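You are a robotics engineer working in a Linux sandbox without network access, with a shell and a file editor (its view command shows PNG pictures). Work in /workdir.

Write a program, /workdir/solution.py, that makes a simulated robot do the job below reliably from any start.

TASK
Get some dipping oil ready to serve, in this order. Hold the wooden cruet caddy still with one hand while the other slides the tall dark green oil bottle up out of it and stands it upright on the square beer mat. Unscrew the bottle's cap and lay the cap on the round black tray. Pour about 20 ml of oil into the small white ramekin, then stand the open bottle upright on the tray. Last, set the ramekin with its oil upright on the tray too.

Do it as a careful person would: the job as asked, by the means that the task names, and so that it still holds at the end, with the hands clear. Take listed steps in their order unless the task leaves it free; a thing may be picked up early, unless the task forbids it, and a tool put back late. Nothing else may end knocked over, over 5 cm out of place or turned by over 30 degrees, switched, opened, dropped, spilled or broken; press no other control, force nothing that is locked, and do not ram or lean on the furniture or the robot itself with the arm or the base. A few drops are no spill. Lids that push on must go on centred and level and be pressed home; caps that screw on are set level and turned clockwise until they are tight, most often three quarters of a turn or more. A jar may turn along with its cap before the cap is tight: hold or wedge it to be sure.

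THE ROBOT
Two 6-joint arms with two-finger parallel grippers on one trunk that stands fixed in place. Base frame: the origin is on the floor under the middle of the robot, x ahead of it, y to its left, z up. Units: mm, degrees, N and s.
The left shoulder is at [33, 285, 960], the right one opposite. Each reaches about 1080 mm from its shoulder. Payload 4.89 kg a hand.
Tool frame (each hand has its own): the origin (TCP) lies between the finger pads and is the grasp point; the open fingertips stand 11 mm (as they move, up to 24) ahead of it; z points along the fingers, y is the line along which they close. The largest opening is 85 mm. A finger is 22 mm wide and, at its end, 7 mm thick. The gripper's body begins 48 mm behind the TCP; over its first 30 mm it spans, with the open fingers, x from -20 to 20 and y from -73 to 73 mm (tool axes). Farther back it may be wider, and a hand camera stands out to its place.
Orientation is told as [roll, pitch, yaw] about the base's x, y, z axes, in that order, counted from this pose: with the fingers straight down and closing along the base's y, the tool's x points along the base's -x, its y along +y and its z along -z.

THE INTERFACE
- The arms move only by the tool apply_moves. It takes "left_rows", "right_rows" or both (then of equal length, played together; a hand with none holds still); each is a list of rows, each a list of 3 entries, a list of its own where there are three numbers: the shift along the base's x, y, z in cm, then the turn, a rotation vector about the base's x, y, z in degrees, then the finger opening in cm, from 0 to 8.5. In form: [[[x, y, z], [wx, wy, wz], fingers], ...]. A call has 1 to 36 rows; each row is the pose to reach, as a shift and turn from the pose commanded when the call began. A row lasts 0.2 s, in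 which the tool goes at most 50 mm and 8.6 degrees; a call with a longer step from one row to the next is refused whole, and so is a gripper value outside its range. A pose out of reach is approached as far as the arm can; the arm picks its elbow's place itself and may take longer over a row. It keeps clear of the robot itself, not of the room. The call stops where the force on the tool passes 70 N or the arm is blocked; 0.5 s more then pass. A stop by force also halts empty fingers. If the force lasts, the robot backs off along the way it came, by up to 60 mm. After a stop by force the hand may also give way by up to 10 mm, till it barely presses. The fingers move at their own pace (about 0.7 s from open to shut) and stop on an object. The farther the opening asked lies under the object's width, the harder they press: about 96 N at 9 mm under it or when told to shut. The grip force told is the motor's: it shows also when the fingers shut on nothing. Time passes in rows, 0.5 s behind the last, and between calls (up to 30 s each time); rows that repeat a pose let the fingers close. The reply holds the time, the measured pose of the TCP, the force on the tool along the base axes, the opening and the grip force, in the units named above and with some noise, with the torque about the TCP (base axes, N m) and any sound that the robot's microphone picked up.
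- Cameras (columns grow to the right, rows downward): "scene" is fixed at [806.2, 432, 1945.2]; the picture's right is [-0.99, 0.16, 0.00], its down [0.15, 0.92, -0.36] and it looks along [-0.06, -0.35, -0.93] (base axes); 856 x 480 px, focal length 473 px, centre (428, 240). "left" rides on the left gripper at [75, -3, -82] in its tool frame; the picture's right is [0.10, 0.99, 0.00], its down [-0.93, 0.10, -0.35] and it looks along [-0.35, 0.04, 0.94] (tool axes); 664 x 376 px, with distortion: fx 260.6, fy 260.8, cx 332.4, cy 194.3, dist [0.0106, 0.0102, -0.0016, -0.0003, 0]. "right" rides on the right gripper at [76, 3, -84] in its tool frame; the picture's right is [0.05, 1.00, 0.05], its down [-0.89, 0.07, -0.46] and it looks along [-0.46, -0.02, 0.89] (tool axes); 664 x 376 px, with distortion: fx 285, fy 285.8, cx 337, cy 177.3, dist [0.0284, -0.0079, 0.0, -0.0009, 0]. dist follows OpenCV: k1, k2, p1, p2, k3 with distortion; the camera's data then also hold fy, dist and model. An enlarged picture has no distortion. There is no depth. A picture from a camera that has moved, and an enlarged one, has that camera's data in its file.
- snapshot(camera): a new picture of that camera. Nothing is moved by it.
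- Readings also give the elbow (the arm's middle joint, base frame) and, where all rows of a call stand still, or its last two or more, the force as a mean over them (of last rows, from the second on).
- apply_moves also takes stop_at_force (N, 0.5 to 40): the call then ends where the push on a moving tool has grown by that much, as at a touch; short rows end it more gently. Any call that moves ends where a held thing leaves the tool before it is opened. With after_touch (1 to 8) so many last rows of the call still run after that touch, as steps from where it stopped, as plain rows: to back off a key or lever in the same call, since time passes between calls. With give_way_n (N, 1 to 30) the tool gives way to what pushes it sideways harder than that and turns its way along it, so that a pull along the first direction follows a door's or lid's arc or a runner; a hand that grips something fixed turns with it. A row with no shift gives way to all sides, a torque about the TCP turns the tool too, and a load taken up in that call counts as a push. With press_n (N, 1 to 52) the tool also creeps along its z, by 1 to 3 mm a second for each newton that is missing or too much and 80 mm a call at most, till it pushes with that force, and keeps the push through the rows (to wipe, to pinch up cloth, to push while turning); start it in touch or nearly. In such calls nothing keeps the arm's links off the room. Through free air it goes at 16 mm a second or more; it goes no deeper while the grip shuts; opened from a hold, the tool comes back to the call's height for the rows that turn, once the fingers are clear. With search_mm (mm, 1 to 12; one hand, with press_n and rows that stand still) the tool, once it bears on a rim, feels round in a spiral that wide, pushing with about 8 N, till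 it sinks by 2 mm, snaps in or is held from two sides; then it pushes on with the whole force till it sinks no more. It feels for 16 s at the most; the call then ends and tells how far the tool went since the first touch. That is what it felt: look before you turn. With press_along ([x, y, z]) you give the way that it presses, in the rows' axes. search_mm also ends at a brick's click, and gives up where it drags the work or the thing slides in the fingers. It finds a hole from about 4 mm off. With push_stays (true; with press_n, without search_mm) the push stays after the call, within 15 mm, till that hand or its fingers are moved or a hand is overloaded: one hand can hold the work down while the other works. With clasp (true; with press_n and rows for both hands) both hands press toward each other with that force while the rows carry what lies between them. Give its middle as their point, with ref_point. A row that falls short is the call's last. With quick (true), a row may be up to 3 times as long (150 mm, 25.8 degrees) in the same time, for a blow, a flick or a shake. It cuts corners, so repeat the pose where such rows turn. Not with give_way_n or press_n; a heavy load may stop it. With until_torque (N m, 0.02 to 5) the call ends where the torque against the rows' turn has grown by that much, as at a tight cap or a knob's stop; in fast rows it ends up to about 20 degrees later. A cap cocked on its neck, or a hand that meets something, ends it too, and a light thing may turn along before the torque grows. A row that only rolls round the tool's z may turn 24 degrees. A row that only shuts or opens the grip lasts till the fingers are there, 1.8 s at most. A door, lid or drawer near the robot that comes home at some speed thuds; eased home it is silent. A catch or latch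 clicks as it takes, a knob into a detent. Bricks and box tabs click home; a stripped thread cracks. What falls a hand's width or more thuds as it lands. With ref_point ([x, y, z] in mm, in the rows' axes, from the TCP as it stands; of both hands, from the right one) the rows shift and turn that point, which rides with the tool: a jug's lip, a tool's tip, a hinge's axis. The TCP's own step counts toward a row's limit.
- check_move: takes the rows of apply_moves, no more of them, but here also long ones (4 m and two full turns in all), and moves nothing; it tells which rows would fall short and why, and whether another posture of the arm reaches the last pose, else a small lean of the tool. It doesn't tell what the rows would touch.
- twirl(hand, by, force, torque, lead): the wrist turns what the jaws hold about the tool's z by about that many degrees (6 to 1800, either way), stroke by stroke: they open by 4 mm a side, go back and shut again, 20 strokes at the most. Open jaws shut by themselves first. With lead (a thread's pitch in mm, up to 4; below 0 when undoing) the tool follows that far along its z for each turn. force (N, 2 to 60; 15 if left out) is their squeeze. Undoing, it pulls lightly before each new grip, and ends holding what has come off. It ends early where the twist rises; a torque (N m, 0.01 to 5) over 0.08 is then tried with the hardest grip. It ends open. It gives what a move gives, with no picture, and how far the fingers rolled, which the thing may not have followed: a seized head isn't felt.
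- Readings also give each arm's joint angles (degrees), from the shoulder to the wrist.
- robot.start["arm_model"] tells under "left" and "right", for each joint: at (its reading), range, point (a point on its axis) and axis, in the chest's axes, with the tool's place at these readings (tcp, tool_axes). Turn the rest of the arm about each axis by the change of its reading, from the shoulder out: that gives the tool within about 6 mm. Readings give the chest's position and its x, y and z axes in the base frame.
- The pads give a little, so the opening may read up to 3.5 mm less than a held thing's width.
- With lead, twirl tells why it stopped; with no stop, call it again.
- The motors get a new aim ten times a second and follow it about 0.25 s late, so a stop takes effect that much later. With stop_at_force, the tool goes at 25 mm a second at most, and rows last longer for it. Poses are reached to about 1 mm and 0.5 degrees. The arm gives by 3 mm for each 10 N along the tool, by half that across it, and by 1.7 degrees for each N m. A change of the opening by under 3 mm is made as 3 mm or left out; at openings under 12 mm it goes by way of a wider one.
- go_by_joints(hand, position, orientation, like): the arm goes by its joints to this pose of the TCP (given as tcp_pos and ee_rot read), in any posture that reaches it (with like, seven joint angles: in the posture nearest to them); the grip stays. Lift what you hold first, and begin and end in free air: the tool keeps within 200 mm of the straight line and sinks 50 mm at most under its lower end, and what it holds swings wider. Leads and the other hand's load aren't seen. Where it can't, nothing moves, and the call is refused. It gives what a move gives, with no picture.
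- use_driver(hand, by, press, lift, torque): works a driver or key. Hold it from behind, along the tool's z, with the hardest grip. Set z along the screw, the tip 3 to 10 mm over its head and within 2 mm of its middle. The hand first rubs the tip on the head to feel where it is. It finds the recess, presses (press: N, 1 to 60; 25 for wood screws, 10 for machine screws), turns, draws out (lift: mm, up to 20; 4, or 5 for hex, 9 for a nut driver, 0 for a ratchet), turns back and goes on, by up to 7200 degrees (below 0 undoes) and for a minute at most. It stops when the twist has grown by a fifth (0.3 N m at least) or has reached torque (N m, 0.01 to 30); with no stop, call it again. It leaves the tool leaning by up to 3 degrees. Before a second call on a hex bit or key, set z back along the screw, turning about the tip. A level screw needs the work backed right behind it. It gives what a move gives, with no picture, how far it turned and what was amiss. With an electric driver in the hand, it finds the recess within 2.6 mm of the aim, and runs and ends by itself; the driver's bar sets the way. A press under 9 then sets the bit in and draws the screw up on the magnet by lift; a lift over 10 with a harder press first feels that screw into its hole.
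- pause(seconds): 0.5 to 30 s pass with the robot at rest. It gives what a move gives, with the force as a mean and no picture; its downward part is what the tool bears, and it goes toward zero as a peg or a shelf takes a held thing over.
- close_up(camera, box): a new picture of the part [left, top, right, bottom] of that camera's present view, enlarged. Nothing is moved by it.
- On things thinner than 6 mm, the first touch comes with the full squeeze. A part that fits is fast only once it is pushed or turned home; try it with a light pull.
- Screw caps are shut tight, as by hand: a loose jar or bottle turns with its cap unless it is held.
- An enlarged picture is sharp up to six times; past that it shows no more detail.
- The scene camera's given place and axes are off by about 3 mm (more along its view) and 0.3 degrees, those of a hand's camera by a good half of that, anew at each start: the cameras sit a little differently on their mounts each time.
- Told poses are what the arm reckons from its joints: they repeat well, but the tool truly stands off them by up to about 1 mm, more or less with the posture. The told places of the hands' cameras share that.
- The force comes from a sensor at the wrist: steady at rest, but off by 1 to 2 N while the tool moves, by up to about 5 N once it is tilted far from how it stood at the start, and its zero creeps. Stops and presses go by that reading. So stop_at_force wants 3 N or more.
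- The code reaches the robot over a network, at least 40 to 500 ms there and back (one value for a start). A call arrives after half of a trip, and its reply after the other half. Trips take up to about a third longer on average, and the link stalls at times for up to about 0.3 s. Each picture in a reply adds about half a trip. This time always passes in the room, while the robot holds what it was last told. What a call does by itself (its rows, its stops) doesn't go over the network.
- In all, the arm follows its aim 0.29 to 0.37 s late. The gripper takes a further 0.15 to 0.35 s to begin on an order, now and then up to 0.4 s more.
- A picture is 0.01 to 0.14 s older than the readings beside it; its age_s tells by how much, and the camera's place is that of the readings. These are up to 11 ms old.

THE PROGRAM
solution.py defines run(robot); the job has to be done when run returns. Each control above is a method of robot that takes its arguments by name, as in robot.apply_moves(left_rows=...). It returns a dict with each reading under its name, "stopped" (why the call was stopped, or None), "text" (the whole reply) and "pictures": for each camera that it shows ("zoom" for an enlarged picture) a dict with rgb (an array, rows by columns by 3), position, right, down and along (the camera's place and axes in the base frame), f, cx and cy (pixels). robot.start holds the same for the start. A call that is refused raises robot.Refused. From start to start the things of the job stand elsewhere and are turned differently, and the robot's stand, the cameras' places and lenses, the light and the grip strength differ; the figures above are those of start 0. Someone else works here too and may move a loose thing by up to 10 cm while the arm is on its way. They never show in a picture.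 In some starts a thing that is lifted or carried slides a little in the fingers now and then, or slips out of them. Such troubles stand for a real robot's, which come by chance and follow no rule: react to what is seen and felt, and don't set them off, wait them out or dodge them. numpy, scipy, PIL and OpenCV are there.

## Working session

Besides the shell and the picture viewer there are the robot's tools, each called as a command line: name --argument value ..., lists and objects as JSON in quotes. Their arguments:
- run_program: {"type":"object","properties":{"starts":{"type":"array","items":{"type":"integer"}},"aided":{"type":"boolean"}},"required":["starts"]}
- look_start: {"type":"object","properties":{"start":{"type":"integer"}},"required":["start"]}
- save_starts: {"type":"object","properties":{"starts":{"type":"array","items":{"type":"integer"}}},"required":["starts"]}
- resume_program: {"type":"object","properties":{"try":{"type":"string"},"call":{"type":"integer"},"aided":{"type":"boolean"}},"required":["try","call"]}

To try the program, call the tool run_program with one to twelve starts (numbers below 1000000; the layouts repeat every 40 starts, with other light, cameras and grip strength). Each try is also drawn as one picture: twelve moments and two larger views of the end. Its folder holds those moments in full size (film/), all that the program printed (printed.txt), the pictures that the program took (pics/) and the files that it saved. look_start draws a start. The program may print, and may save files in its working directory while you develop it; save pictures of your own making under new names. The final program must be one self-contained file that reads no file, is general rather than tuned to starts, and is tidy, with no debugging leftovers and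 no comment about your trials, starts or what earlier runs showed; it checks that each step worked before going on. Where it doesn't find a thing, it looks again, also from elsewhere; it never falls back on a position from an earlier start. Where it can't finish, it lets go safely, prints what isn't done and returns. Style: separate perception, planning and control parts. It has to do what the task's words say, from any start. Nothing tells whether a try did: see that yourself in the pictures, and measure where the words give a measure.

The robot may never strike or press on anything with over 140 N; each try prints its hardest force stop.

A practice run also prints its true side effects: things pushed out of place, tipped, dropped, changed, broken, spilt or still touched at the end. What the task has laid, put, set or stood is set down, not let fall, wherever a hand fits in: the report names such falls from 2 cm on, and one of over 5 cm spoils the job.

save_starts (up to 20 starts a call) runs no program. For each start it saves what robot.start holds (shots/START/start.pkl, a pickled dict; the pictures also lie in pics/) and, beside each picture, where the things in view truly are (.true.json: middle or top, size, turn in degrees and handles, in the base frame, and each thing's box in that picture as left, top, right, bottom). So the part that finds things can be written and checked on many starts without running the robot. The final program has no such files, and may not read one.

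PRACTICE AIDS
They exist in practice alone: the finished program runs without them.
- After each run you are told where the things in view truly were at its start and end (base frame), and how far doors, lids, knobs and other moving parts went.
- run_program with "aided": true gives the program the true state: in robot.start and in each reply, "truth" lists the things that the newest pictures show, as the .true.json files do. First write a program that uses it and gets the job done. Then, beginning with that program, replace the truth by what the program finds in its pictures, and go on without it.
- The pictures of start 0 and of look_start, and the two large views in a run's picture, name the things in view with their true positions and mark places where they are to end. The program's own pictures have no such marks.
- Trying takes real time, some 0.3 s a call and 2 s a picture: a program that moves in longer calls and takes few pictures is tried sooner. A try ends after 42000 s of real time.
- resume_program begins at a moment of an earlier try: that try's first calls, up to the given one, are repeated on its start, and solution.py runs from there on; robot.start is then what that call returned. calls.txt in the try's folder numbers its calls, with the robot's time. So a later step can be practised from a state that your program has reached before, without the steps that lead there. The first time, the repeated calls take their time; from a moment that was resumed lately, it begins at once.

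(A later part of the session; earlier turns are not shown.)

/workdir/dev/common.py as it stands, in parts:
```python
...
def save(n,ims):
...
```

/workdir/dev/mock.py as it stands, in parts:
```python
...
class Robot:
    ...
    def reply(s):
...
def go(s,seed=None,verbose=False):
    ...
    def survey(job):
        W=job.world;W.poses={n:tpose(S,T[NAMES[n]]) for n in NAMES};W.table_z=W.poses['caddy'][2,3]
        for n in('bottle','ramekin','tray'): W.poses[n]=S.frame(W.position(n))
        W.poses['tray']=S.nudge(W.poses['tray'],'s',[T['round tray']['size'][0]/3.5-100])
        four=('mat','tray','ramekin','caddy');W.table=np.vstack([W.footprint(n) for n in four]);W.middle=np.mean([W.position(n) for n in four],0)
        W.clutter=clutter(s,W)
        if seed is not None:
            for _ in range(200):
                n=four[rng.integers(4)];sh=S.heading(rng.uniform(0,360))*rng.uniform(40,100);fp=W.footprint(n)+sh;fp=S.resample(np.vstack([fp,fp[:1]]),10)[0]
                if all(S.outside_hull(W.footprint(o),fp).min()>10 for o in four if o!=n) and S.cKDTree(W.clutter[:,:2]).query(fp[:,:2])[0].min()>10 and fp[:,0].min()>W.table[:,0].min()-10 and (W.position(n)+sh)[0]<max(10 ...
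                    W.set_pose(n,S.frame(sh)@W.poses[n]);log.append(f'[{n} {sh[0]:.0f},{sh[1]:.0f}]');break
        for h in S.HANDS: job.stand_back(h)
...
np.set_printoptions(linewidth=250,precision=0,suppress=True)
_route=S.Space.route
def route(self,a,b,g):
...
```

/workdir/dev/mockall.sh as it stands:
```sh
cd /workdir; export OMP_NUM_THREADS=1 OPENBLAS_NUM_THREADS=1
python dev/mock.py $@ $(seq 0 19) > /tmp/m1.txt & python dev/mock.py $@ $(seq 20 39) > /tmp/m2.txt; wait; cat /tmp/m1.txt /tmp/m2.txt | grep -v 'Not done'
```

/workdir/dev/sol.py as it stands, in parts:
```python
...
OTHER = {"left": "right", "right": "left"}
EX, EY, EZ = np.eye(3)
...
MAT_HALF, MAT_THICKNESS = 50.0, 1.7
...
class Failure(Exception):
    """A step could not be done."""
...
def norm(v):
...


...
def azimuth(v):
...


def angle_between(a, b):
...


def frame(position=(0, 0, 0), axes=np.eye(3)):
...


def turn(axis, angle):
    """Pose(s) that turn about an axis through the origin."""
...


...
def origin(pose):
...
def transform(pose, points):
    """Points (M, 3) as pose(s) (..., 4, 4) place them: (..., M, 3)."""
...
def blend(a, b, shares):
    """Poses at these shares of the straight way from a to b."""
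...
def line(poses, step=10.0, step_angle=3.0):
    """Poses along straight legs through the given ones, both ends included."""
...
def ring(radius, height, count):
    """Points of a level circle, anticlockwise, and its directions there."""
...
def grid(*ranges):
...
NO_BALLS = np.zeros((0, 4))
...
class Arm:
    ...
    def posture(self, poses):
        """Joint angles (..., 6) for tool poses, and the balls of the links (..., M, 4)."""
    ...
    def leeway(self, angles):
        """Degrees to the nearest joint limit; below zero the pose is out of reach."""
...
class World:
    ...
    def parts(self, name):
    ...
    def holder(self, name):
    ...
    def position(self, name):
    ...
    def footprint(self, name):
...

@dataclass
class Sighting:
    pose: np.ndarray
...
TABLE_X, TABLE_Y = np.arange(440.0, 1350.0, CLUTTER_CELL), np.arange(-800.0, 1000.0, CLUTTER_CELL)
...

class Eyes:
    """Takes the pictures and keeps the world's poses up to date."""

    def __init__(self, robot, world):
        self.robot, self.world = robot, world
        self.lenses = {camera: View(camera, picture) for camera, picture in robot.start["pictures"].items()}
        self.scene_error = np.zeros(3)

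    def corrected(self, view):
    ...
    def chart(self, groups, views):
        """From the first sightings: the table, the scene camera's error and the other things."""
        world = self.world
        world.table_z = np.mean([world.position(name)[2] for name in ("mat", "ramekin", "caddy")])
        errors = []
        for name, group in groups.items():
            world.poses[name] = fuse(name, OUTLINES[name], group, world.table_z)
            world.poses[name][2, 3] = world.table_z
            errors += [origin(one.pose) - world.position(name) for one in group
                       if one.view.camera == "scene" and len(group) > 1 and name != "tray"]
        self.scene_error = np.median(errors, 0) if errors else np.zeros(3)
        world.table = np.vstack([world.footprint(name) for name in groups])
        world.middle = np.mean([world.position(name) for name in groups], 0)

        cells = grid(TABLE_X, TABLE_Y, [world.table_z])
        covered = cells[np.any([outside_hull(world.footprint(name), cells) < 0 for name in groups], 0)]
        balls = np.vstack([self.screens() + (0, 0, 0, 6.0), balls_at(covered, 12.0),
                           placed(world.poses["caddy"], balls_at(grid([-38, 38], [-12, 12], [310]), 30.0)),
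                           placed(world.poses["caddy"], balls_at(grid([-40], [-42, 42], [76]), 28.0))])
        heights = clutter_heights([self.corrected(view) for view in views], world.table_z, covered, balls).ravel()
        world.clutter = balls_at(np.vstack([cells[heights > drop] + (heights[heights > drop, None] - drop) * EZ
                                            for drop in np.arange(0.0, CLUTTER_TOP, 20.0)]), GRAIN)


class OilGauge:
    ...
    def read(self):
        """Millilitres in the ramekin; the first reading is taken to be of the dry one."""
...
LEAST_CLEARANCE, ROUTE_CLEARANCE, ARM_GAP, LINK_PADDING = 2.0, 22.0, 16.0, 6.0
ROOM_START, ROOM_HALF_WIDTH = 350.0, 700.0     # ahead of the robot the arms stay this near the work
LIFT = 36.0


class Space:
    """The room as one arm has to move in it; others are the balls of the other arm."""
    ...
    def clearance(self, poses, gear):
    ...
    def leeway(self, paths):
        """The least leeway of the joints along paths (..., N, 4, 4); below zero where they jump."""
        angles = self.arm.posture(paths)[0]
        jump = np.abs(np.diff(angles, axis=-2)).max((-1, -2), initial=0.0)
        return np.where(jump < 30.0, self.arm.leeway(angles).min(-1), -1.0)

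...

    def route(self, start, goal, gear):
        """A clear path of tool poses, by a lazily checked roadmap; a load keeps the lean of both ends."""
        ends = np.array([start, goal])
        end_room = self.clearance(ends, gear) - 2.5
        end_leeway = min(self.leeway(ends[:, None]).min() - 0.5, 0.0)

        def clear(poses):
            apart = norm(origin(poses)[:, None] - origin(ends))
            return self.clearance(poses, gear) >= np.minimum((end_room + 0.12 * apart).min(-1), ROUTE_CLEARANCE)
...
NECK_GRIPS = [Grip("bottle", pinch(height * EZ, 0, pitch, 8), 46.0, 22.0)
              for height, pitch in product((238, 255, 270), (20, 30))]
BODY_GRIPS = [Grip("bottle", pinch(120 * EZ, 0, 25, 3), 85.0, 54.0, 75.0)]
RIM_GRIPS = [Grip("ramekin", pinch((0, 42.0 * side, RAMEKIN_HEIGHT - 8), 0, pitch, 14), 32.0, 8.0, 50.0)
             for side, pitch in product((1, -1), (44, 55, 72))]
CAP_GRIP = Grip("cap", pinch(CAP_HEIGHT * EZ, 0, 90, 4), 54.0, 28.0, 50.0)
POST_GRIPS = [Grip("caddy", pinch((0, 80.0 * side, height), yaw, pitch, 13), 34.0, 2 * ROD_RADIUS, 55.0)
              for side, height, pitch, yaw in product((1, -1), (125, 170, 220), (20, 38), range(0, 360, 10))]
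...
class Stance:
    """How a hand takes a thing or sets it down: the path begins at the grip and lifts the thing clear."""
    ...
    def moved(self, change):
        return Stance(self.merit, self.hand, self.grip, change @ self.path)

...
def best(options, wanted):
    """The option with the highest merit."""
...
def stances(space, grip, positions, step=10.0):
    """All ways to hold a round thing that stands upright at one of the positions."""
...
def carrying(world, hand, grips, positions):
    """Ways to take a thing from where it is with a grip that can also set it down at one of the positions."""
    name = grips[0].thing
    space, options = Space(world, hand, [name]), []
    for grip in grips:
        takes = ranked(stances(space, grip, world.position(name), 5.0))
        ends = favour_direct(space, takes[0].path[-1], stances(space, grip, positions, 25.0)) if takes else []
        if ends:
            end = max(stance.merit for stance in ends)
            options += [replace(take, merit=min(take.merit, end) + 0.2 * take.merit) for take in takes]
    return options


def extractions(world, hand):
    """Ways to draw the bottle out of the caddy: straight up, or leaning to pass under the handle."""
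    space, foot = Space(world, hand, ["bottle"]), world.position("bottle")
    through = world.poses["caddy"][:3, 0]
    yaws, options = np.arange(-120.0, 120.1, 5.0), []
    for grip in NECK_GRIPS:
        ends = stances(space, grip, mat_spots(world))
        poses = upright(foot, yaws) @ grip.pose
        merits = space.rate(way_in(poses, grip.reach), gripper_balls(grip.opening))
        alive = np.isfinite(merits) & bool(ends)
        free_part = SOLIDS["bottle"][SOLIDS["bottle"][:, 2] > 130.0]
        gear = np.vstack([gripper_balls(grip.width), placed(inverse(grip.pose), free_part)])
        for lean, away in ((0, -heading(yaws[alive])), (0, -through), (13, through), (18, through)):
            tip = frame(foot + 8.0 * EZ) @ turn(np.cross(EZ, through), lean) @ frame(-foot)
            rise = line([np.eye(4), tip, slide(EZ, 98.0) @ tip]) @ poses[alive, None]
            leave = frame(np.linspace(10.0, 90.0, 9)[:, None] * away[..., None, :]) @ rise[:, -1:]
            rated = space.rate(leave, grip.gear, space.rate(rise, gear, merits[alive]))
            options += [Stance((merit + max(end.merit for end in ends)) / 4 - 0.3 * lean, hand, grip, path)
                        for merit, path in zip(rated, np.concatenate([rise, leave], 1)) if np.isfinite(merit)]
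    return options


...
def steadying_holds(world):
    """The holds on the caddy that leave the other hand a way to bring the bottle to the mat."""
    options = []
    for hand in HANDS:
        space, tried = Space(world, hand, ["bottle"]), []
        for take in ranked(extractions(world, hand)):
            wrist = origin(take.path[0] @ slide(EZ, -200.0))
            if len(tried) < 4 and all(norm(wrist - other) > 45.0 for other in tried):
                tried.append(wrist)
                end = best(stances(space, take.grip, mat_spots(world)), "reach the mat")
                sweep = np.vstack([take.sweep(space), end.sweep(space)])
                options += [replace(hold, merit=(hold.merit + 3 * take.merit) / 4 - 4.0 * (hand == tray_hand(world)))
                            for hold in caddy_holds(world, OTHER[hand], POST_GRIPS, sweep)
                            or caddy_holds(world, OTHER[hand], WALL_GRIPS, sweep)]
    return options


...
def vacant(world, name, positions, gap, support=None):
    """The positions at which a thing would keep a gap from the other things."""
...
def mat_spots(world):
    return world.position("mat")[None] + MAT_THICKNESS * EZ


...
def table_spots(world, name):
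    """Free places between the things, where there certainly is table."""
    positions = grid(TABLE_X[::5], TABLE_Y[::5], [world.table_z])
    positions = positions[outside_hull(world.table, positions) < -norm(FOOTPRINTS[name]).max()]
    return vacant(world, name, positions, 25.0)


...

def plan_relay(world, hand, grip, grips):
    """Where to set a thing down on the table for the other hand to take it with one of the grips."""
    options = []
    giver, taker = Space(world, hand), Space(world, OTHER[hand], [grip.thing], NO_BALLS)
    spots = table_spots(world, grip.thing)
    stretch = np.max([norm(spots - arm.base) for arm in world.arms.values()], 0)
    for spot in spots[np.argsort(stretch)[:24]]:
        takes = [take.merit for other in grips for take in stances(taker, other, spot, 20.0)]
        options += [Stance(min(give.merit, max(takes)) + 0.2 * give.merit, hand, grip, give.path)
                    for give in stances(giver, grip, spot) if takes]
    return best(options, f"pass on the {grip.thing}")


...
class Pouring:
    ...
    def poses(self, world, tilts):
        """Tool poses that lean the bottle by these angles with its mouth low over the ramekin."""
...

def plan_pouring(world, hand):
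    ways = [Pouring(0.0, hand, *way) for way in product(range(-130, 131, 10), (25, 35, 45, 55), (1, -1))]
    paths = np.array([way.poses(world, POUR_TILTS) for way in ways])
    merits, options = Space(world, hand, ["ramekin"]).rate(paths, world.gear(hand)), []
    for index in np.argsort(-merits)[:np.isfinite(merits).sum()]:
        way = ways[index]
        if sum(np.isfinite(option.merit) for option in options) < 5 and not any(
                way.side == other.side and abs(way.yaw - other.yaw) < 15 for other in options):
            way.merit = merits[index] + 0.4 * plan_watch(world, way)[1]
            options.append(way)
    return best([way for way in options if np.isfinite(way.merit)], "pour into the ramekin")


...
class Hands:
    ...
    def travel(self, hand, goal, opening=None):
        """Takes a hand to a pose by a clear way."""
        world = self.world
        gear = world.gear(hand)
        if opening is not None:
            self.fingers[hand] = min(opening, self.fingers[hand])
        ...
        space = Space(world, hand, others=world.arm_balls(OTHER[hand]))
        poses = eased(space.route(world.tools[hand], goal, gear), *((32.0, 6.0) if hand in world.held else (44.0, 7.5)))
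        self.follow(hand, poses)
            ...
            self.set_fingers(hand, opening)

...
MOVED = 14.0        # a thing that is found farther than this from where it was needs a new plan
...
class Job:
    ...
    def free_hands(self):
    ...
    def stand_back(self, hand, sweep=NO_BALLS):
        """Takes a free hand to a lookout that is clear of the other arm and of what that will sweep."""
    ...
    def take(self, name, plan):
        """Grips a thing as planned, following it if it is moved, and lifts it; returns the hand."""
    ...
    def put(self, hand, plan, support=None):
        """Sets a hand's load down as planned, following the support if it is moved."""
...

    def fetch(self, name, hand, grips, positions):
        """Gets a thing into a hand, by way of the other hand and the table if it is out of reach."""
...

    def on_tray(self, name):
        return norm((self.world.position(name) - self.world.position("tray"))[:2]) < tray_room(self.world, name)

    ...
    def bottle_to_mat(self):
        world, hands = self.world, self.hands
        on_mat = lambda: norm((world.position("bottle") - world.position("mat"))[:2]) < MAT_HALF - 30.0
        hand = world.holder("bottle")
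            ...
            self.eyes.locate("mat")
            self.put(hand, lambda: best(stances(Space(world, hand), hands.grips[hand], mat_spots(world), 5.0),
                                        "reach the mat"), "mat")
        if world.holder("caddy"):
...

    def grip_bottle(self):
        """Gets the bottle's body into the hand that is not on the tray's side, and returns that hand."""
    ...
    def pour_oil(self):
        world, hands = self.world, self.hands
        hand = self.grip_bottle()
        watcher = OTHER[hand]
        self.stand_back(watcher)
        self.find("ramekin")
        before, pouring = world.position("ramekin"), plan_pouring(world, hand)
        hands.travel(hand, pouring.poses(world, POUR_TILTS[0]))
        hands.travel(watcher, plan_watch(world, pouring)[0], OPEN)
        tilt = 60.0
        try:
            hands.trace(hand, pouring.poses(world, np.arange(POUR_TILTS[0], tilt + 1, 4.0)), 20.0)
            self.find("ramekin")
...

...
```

```bash
cd /workdir && python - <<'E'
p='/workdir/parts/20_plan.py';s=open(p).read()
a=s.index("    def route(self");b=s.index("@dataclass\nclass Grip")
s=s[:a].rstrip()+'''


class Router:
    """Finds a clear way between two tool poses; a load never leans more than it does at the ends."""

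    def __init__(self, space, start, goal, gear):
        self.space, self.ends, self.gear = space, np.array([start, goal]), gear
        self.end_room = space.clearance(self.ends, gear) - 2.5
        self.end_leeway = min(space.leeway(self.ends[:, None]).min() - 1.0, 0.0)
        self.chance = np.random.default_rng(0)

    def advance(self, a, b):
        """The poses of the straight way from a to b as far as it is clear, and whether all of it is."""
        path = line([a, b], 12.0, 3.5)
        angles = self.space.arm.posture(path)[0]
        good = (self.space.arm.leeway(angles) > self.end_leeway) & (joint_steps(angles) < MAX_JOINT_STEP)
        apart = norm(origin(path)[:, None] - origin(self.ends))
        needed = np.minimum((self.end_room + 0.12 * apart).min(-1), ROUTE_CLEARANCE)
        for first in range(0, len(path), 12):
            part = slice(first, first + 12)
            good[part] &= self.space.clearance(path[part], self.gear) >= needed[part]
            if not good[part].all():
                return path[:max(good.argmin() - 1, 1)], False
        return path, True

    def grow(self, tree, target):
        """Extends a tree, a list of (pose, parent), toward a pose; returns the new branch and whether it got there."""
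        marks = np.array([0 * EZ, -200.0 * EZ, 100.0 * EX])
        gaps = norm(transform(np.array([pose for pose, _ in tree]), marks) - transform(target, marks)).sum(-1)
        node = tree[gaps.argmin()]
        path, arrived = self.advance(node[0], target)
        if len(path) > 1:
            node = (path[-1], node)
            tree.append(node)
        branch = []
        while node:
            branch.append(node[0])
            node = node[1]
        return branch, arrived

    def straighten(self, way):
        for _ in range(3):
            fine, way = line(way[::-1], 50.0, 15.0), [way[-1]]
            while len(fine) > 1:
                reached = next((i for i in range(len(fine) - 1, 1, -1) if self.advance(fine[0], fine[i])[1]), 1)
                way, fine = way + [fine[reached]], fine[reached:]
        return np.array(way[::-1])

    def find(self):
        """Waypoints, from random trees that grow from both ends, ever wider and higher."""
        if self.advance(*self.ends)[1]:
            return self.ends
        trees = [[(end, None)] for end in self.ends]
        for count in range(1500):
            scatter, height = min(70.0 + 0.5 * count, 200.0), min(40.0 + 2.0 * count, 480.0)
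            via = blend(*self.ends, self.chance.uniform(-0.25, 1.25, 1).clip(0, 1))[0]
            shift = (*self.chance.normal(0, scatter, 2) * self.chance.uniform(0.1, 1.2), self.chance.uniform(0, height))
            via = frame(origin(via) + shift, (turn(EZ, self.chance.normal(0, scatter / 7)) @ via)[:3, :3])
            first, _ = self.grow(trees[count % 2], via)
            second, joined = self.grow(trees[1 - count % 2], first[0])
            if joined:
                way = first[::-1] + second[1:]
                return self.straighten(way[::-1] if count % 2 else way)
        raise Failure(f"the {self.space.hand} hand finds no clear way")


'''+s[b:]
s=s.replace('''        jump = np.abs(np.diff(angles, axis=-2)).max((-1, -2), initial=0.0)
        return np.where(jump < 30.0, self.arm.leeway(angles).min(-1), -1.0)''','''        return np.where(joint_steps(angles) < MAX_JOINT_STEP, self.arm.leeway(angles), -1.0).min(-1)''')
s=s.replace('''LIFT = 36.0

''','''MAX_JOINT_STEP = 30.0
LIFT = 36.0


def joint_steps(angles):
    return np.abs(np.diff(angles, axis=-2, prepend=angles[..., :1, :])).max(-1)

''')
s=s.replace('''    return world.position("mat")[None] + MAT_THICKNESS * EZ
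''','''    return world.position("mat") + np.vstack([MAT_THICKNESS * EZ, ring(13.0, MAT_THICKNESS, 7)[0]])


def mat_stances(space, grip):
    """Ways to stand the bottle on the mat, off its middle only for the sake of reach."""
    spots = mat_spots(space.world)
    return stances(space, grip, spots[:1], 5.0) or stances(space, grip, spots[1:], 5.0)
''').replace("stances(space, grip, mat_spots(world))","mat_stances(space, grip)").replace("stances(space, take.grip, mat_spots(world))","mat_stances(space, take.grip)")
s=s.replace('''    positions = grid(TABLE_X[::5], TABLE_Y[::5], [world.table_z])''','''    positions = grid(TABLE_X[::4], TABLE_Y[::4], [world.table_z])''').replace("return vacant(world, name, positions, 25.0)","return vacant(world, name, positions, 18.0)")
s=s.replace('''def plan_relay(world, hand, grip, grips):
    """Where to set a thing down on the table for the other hand to take it with one of the grips."""
    options = []
    giver, taker = Space(world, hand), Space(world, OTHER[hand], [grip.thing], NO_BALLS)''','''def plan_relay(world, hand, grip, next_hand, grips):
    """Where to set a thing down on the table for the next hand to take it with one of the grips."""
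    options = []
    giver, taker = Space(world, hand), Space(world, next_hand, [grip.thing], NO_BALLS)''').replace('''    spots = table_spots(world, grip.thing)
    stretch = np.max([norm(spots - arm.base) for arm in world.arms.values()], 0)
    for spot in spots[np.argsort(stretch)[:24]]:''','''    for spot in table_spots(world, grip.thing):''').replace('''    """Free places between the things, where there certainly is table."""''','''    """The free places on the table that both arms reach most easily."""''').replace('''    return vacant(world, name, positions, 18.0)''','''    positions = vacant(world, name, positions, 18.0)
    stretch = np.max([norm(positions - arm.base) for arm in world.arms.values()], 0)
    return positions[np.argsort(stretch)[:60:2]]''').replace("grips[0].thing\n    space, options","grips[0].thing\n    space, options")
s=s.replace("return Stance(self.merit, self.hand, self.grip, change @ self.path)","return replace(self, path=change @ self.path)")
open(p,'w').write(s)

p='/workdir/parts/30_control.py';s=open(p).read()
s=s.replace("space.route(world.tools[hand], goal, gear)","Router(space, world.tools[hand], goal, gear).find()")
open(p,'w').write(s)

p='/workdir/parts/40_job.py';s=open(p).read()
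a=s.index("    def fetch(");b=s.index("    def on_tray")
s=s[:a]+'''    def relay(self, name, next_hand, grips):
        """Moves a thing, with whichever hand can, to where the next hand can take it with one of the grips."""
        world = self.world
        hand = world.holder(name) or self.take(name, lambda: best(
            [way for free in self.free_hands() for way in carrying(world, free, GRIPS[name], table_spots(world, name))],
            f"take the {name}"))
        self.put(hand, lambda: plan_relay(world, hand, self.hands.grips[hand], next_hand, grips))

    def fetch(self, name, hand, grips, positions):
        """Gets a thing into a hand, with a grip that can set it down at one of the positions."""
        world = self.world
        if world.holder(name) != hand:
            if world.holder(name) or not carrying(world, hand, grips, positions()):
                self.relay(name, hand, grips)
            self.take(name, lambda: best(carrying(world, hand, grips, positions()), f"take the {name}"))

'''+s[b:]
s=s.replace('''best(stances(Space(world, hand), hands.grips[hand], mat_spots(world), 5.0),
                                        "reach the mat"), "mat")''','''best(mat_stances(Space(world, hand), hands.grips[hand]), "reach the mat"), "mat")''').replace("MAT_HALF - 30.0","MAT_HALF - 28.0")
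s=s.replace('''        hand = self.grip_bottle()
        watcher = OTHER[hand]
        self.stand_back(watcher)
        self.find("ramekin")
        before, pouring = world.position("ramekin"), plan_pouring(world, hand)
''','''        hand = self.grip_bottle()
        watcher = OTHER[hand]
        self.stand_back(watcher)
        self.find("ramekin")
        if not pourings(world, hand):
            self.relay("bottle", hand, BODY_GRIPS)
            self.relay("ramekin", hand, RIM_GRIPS)
            self.grip_bottle()
        before, pouring = world.position("ramekin"), best(pourings(world, hand), "pour into the ramekin")
''')
open(p,'w').write(s)
p='/workdir/parts/20_plan.py';s=open(p).read()
s=s.replace("def plan_pouring(world, hand):\n",'def pourings(world, hand):\n    """The best few ways to pour that the other hand can watch."""\n').replace('return best([way for way in options if np.isfinite(way.merit)], "pour into the ramekin")','return [way for way in options if np.isfinite(way.merit)]')
s=s.replace("POST_GRIPS = [",'GRIPS = {"bottle": NECK_GRIPS[2:4] + BODY_GRIPS, "ramekin": RIM_GRIPS, "cap": [CAP_GRIP]}\nPOST_GRIPS = [')
open(p,'w').write(s)
p='/workdir/parts/14_eyes.py';s=open(p).read()
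s=s.replace("world.table = np.vstack([world.footprint(name) for name in groups])","world.table = table_points(np.vstack([world.footprint(name) for name in groups]))")
s=s.replace("class Eyes:",'''def table_points(footprints):
    """Points that lie on the table, given that its near edge is about square to the robot."""
    nearest, ends = footprints[footprints[:, 0].argmin()], footprints[footprints[:, 1].argsort()[[0, -1]]]
    ends[:, 0] = np.minimum(ends[:, 0], nearest[0] + 0.14 * np.abs(ends[:, 1] - nearest[1]))
    return np.vstack([footprints, ends])


class Eyes:''')
open(p,'w').write(s)
p='/workdir/dev/mock.py';s=open(p).read()
a=s.index("_route=S.Space");b=s.index("orig={")
s=s[:a]+'''_route=S.Router.find
def route(r):
    t=time.time();self=r.space
    try:
        w=_route(r);z=S.origin(w)[:,2]
        if self.hand in self.world.held and z.max()-max(z[0],z[-1])>60: LOG[0].append(f'HIGH{z.max()-max(z[0],z[-1]):.0f}/{len(w)}')
        return w
    finally:
        if time.time()-t>3:
            e=r.ends;print('   slow route %.1f'%(time.time()-t),self.hand,self.world.held.get(self.hand,[0])[0],S.origin(e).ravel(),S.azimuth(e[:,:3,2]),self.arm.posture(e)[0].ravel(),r.end_room,S.origin(self.world.tools[S.OTHER[self.hand]]),self.world.position('bottle'))
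S.Router.find=route;LOG=[0]
'''+s[b:]
s=s.replace("log=[];","log=LOG[0]=[];").replace("W.table=np.vstack([W.footprint(n) for n in four])","W.table=S.table_points(np.vstack([W.footprint(n) for n in four]))")
open(p,'w').write(s)
E
cat > dev/hook.py <<'E'


# ---------------- DEV HOOK (not part of the final program)
import pickle, traceback
np.set_printoptions(linewidth=250, precision=1, suppress=True)
_N = {'caddy': 'cruet caddy', 'mat': 'beer mat', 'tray': 'round tray', 'ramekin': 'ramekin', 'bottle': 'tall oil bottle', 'cap': 'lid'}
_T, _S = {}, {'n': 0}
def _mid(W, n): return transform(W.poses[n], np.array([[0, 0, {'bottle': 156.5, 'cap': 11, 'ramekin': 23, 'caddy': 192, 'tray': 11.5, 'mat': .8}[n]]]))[0]
def _err(W, n): return (_mid(W, n) - _T[_N[n]]['centre']) if _N[n] in _T and n in W.poses else ''
class _Spy:
    def __init__(s, r): s.r, s.start, s.Refused = r, r.start, r.Refused
    def __getattr__(s, k):
        def f(**a):
            r = getattr(s.r, k)(**a); _S['n'] += 1; W = _S['job'].world
            for o in r.get('truth') or []:
                p = _T.get(o['name']); _T[o['name']] = o
                n = next((n for n in _N if _N[n] == o['name']), None)
                if p and 'centre' in p and not any(W.holder(q) for q in W.parts(n)) and (norm(np.subtract(p['centre'], o['centre'])) > 6 or abs(p.get('tilt', 0) - o.get('tilt', 0)) > 3):
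                    print('   ** MOVED', o['name'], p['centre'], '->', o['centre'], 'tilt', o.get('tilt'), 'call', _S['n'], k)
            return r
        return f
def _wrap(cls, name):
    def deco(g):
        f = getattr(cls, name); setattr(cls, name, lambda *a, **k: g(f, *a, **k))
    return deco
@_wrap(Job, '__init__')
def _(f, self, robot): _S['job'] = self; f(self, robot)
@_wrap(Hands, 'call')
def _(f, self, control, **a):
    h = a.get('hand') or ('left' if 'left_rows' in a else 'right')
    try: return f(self, control, **a)
    finally:
        r = self.reply; W = self.world; n = W.held.get(h, [None])[0]
        extra = {k: v for k, v in r.items() if not k.startswith(('left_', 'right_', 'chest', 'time', 'text', 'truth', 'pict', 'stopped', 'left joints', 'right joints'))}
        print(_S['n'], r['time_s'], h[0], traceback.extract_stack()[-4].name, len(a.get(h + '_rows', [])), np.array(r[h + '_tcp_pos']), 'F', np.array(r[h + '_force']), 'M', r[h + '_moment'], 'w', r[h + '_grip_width'], r['stopped'] or '', extra or '',
              f'{n} err {_err(W, n)} tilt {angle_between(W.poses[n][:3, 2], EZ):.1f}/{_T.get(_N[n], {}).get("tilt")}' if n else '')
@_wrap(Eyes, 'sighting')
def _(f, self, name, camera, *a, **k):
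    r = f(self, name, camera, *a, **k); _S.setdefault('s', []).append(f'{camera[0]}#{_S["n"]}:' + (f'{r.match:.2f}/{r.in_sight:.2f}' if r else 'NONE')); return r
@_wrap(Eyes, 'locate')
def _(f, self, name, *a, **k):
    r = f(self, name, *a, **k); print('  see', name, *_S.pop('s', []), len(r), self.world.position(name), 'err', _err(self.world, name)); return r
@_wrap(OilGauge, 'read')
def _(f, self):
    r = f(self); print(f'  oil #{_S["n"]} {r:.1f}'); return r
@_wrap(Job, 'survey')
def _(f, self):
    f(self); W = self.world; print('table', W.table_z, 'scene err', self.eyes.scene_error, 'clutter', len(W.clutter)); np.save('clutter.npy', W.clutter)
    if _SURVEY_ONLY: raise StopIteration
_run = run
_SURVEY_ONLY = False
def run(robot):
    try: _run(_Spy(robot))
    except StopIteration: pass
    print('\n' * 60, 'END', _S['n'], _S['job'].hands.reply['time_s'], f"oil {_S['job'].oil:.1f}")
E
cat > dev/build.sh <<'E'
cd /workdir; cat parts/*.py > dev/sol.py
if [ "$1" = final ]; then cp dev/sol.py solution.py; else cat dev/sol.py dev/hook.py $@ > solution.py; fi
E
sh dev/build.sh; sh dev/mockall.sh | sed 's/watch([^)]*)//' | grep -e '!!' -e HIGH -e slow -e SLIDE -e Error -e '^ 9' -e '^36'
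```

```text
 0 cpu11 sim215 L+cad(48) m41 lean0 R+bot(20) R-(47) R+bot(40) L-(63)  R-(47) L+ram(56) HIGH242/4 L-(48)
 1 cpu8 sim220 L+cad(49) m41 lean0 R+bot(31) R-(50) R+bot(35) L-(48)  R-(43) L+ram(45) HIGH159/4 L-(48)
 2 cpu7 sim225 L+cad(51) m44 lean0 R+bot(39) R-(50) R+bot(48) L-(55)  R-(33) L+ram(47) HIGH271/4 L-(58)
 3 cpu12 sim252 SLIDE(0,15) L+cad(43) L+cad(40) m37 lean0 R+bot(22) HIGH255/5 R-(66) SLIDE(0,-15) L+cad(50) R+bot(47) L-(50)  R-(33) L+ram(56) HIGH87/4 L-(48)
 4 cpu3 sim51 SLIDE(0,-15) L+cad(53) L+cad(55) m37 lean0 R+bot(17) R-(32) 
     !!Trying to leave the caddy in its place: no way was found to slide the caddy 
 6 cpu10 sim232 L+cad(58) m34 lean18 R+bot(31) R-(46) R+bot(39) HIGH174/4 L-(45)  HIGH310/5 R-(27) L+ram(37) HIGH211/5 L-(53)
 7 cpu10 sim216 L+cad(48) m44 lean0 R+bot(51) R-(50) R+bot(51) L-(51)  R-(45) L+ram(42) HIGH85/5 L-(47)
 8 cpu11 sim240 L+cad(49) m44 lean0 R+bot(45) R-(49) R+bot(46) L-(52)  R-(49) L+bot(50) L-(53) L+ram(48) HIGH103/3 L-(61)
 9 cpu11 sim263 R+cad(31) m45 lean0 L+bot(53) L-(40) L+bot(39) R-(42) L-(52) L+ram(16) HIGH166/4 L-(48) L+bot(52)  L-(37) R+ram(49) R-(48)
10 cpu8 sim217 L+cad(48) m45 lean0 R+bot(43) R-(46) R+bot(37) L-(54)  R-(42) L+ram(44) HIGH82/4 L-(59)
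11 cpu8 sim222 L+cad(51) m25 lean13 R+bot(8) R-(49) R+bot(42) L-(64)  R-(33) L+ram(62) HIGH76/6 L-(52)
12 cpu10 sim222 L+cad(46) m37 lean18 R+bot(34) R-(53) R+bot(35) L-(50)  R-(45) L+ram(44) HIGH86/4 L-(48)
13 cpu8 sim217 L+cad(49) m42 lean0 R+bot(29) R-(48) R+bot(43) L-(49)  R-(41) L+ram(46) HIGH169/3 L-(51)
14 cpu9 sim253 L+cad(58) m36 lean0 R+bot(9) R-(53) R+bot(48) HIGH87/4 L-(65) HIGH82/4  HIGH300/5 R-(19) R+ram(33) R-(47) L+ram(54) HIGH234/6 L-(53)
15 cpu7 sim226 L+cad(53) m43 lean0 R+bot(24) R-(44) R+bot(43) L-(52)  R-(19) L+ram(45) HIGH306/5 L-(51)
16 cpu10 sim219 L+cad(50) m47 lean0 R+bot(50) R-(50) R+bot(45) HIGH76/3 L-(55)  R-(7) L+ram(64) HIGH83/4 L-(48)
17 cpu9 sim223 L+cad(46) m35 lean0 R+bot(9) R-(51) R+bot(46) L-(46)  R-(34) L+ram(40) HIGH134/4 L-(60)
18 cpu8 sim226 L+cad(47) m44 lean0 R+bot(41) R-(29) R+bot(15) L-(45)  R-(39) L+ram(38) HIGH226/6 L-(53)
20 cpu8 sim243 L+cad(41) m37 lean0 R+bot(14) R-(49) R+bot(50) L-(65)  R-(52) L+bot(52) L-(51) L+ram(49) HIGH142/3 L-(62)
21 cpu7 sim227 L+cad(55) m30 lean18 R+bot(20) R-(49) R+bot(44) HIGH67/3 L-(53)  R-(28) L+ram(44) HIGH407/4 L-(47)
22 cpu49 sim275 SLIDE(70,0) L+cad(63) L+cad(44) m39 lean0 R+bot(13) R-(37) SLIDE(70,0) L+cad(61) R+bot(38) L-(67)  R-(48) L+bot(47) L-(51) L+ram(48) HIGH97/3 L-(59)
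23 cpu11 sim221 L+cad(54) m30 lean13 R+bot(15) R-(50) R+bot(51) L-(48)  R-(44) L+ram(57) HIGH103/5 L-(51)
24 cpu8 sim272 R+cad(49) m45 lean0 L+bot(45) L-(51) L+bot(50) HIGH71/4 R-(18) HIGH170/3  HIGH88/3 L-(51) R+bot(50) R-(42) L+ram(46) HIGH95/5 L-(49) R+ram(49) R-(39)
25 cpu6 sim221 L+cad(8) m43 lean0 R+bot(42) R-(48) R+bot(46) L-(63)  R-(40) L+ram(36) HIGH228/5 L-(45)
26 cpu8 sim216 L+cad(51) m40 lean0 R+bot(22) R-(51) R+bot(47) L-(46)  R-(42) L+ram(47) HIGH94/4 L-(48)
27 cpu8 sim227 L+cad(52) m37 lean18 R+bot(51) R-(52) R+bot(34) L-(40)  R-(28) L+ram(47) HIGH167/4 L-(54)
28 cpu11 sim216 L+cad(42) m44 lean0 R+bot(55) R-(49) R+bot(48) L-(62)  R-(13) L+ram(57) HIGH217/4 L-(56)
   slow route 4.8 left ramekin [680. 107. 833. 633. 754. 838.] [-130.  114.] [  10.   40.   82.  113.   74. -121.  -35.   35.   94.  133.  108.   78.] [31. 36.] [ 420.   -4. 1346.] [773. 700. 751.]
29 cpu37 sim259 SLIDE(35,-45) L+cad(65) L+cad(46) m40 lean0 R+bot(12) R-(44) SLIDE(35,45) L+cad(53) R+bot(41) L-(49)  R-(50) L+bot(51) L-(48) L+ram(50) 
     !!Trying to set the ramekin on the tray: the left hand finds no clear way 
30 cpu6 sim231 L+cad(35) m40 lean0 R+bot(22) HIGH202/4 R-(48) R+bot(39) HIGH70/3 L-(46)  HIGH65/3 R-(32) L+ram(36) HIGH143/4 L-(56)
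31 cpu8 sim239 L+cad(50) m39 lean0 R+bot(19) R-(50) R+bot(51) L-(47)  R-(50) L+bot(55) L-(56) L+ram(49) HIGH82/3 L-(58)
32 cpu11 sim220 L+cad(48) m46 lean0 R+bot(65) R-(43) R+bot(36) HIGH76/4 L-(52)  R-(41) L+ram(54) HIGH91/3 L-(61)
33 cpu18 sim251 SLIDE(35,15) L+cad(25) L+cad(47) m35 lean18 R+bot(16) R-(48) SLIDE(35,-15) L+cad(44) R+bot(50) L-(61)  R-(40) L+ram(58) HIGH84/4 L-(47)
34 cpu7 sim218 L+cad(48) m46 lean0 R+bot(48) R-(30) R+bot(26) L-(62)  R-(36) L+ram(45) HIGH63/3 L-(47)
36 cpu10 sim260 L+cad(49) m21 lean13 R+bot(4) R-(8) R+bot(8) R-(57) R+bot(54) L-(47)  R-(44) L+bot(49) L-(52) L+ram(50) L-(51)
37 cpu8 sim216 L+cad(48) m38 lean0 R+bot(18) R-(52) R+bot(45) L-(54)  R-(35) L+ram(57) HIGH61/4 L-(47)
38 cpu6 sim223 L+cad(17) m38 lean18 R+bot(46) R-(45) R+bot(47) L-(46)  R-(39) L+ram(46) HIGH214/3 L-(44)
39 cpu9 sim217 L+cad(48) m45 lean0 R+bot(39) R-(50) R+bot(51) L-(53)  R-(16) L+ram(62) HIGH83/6 L-(52)
```

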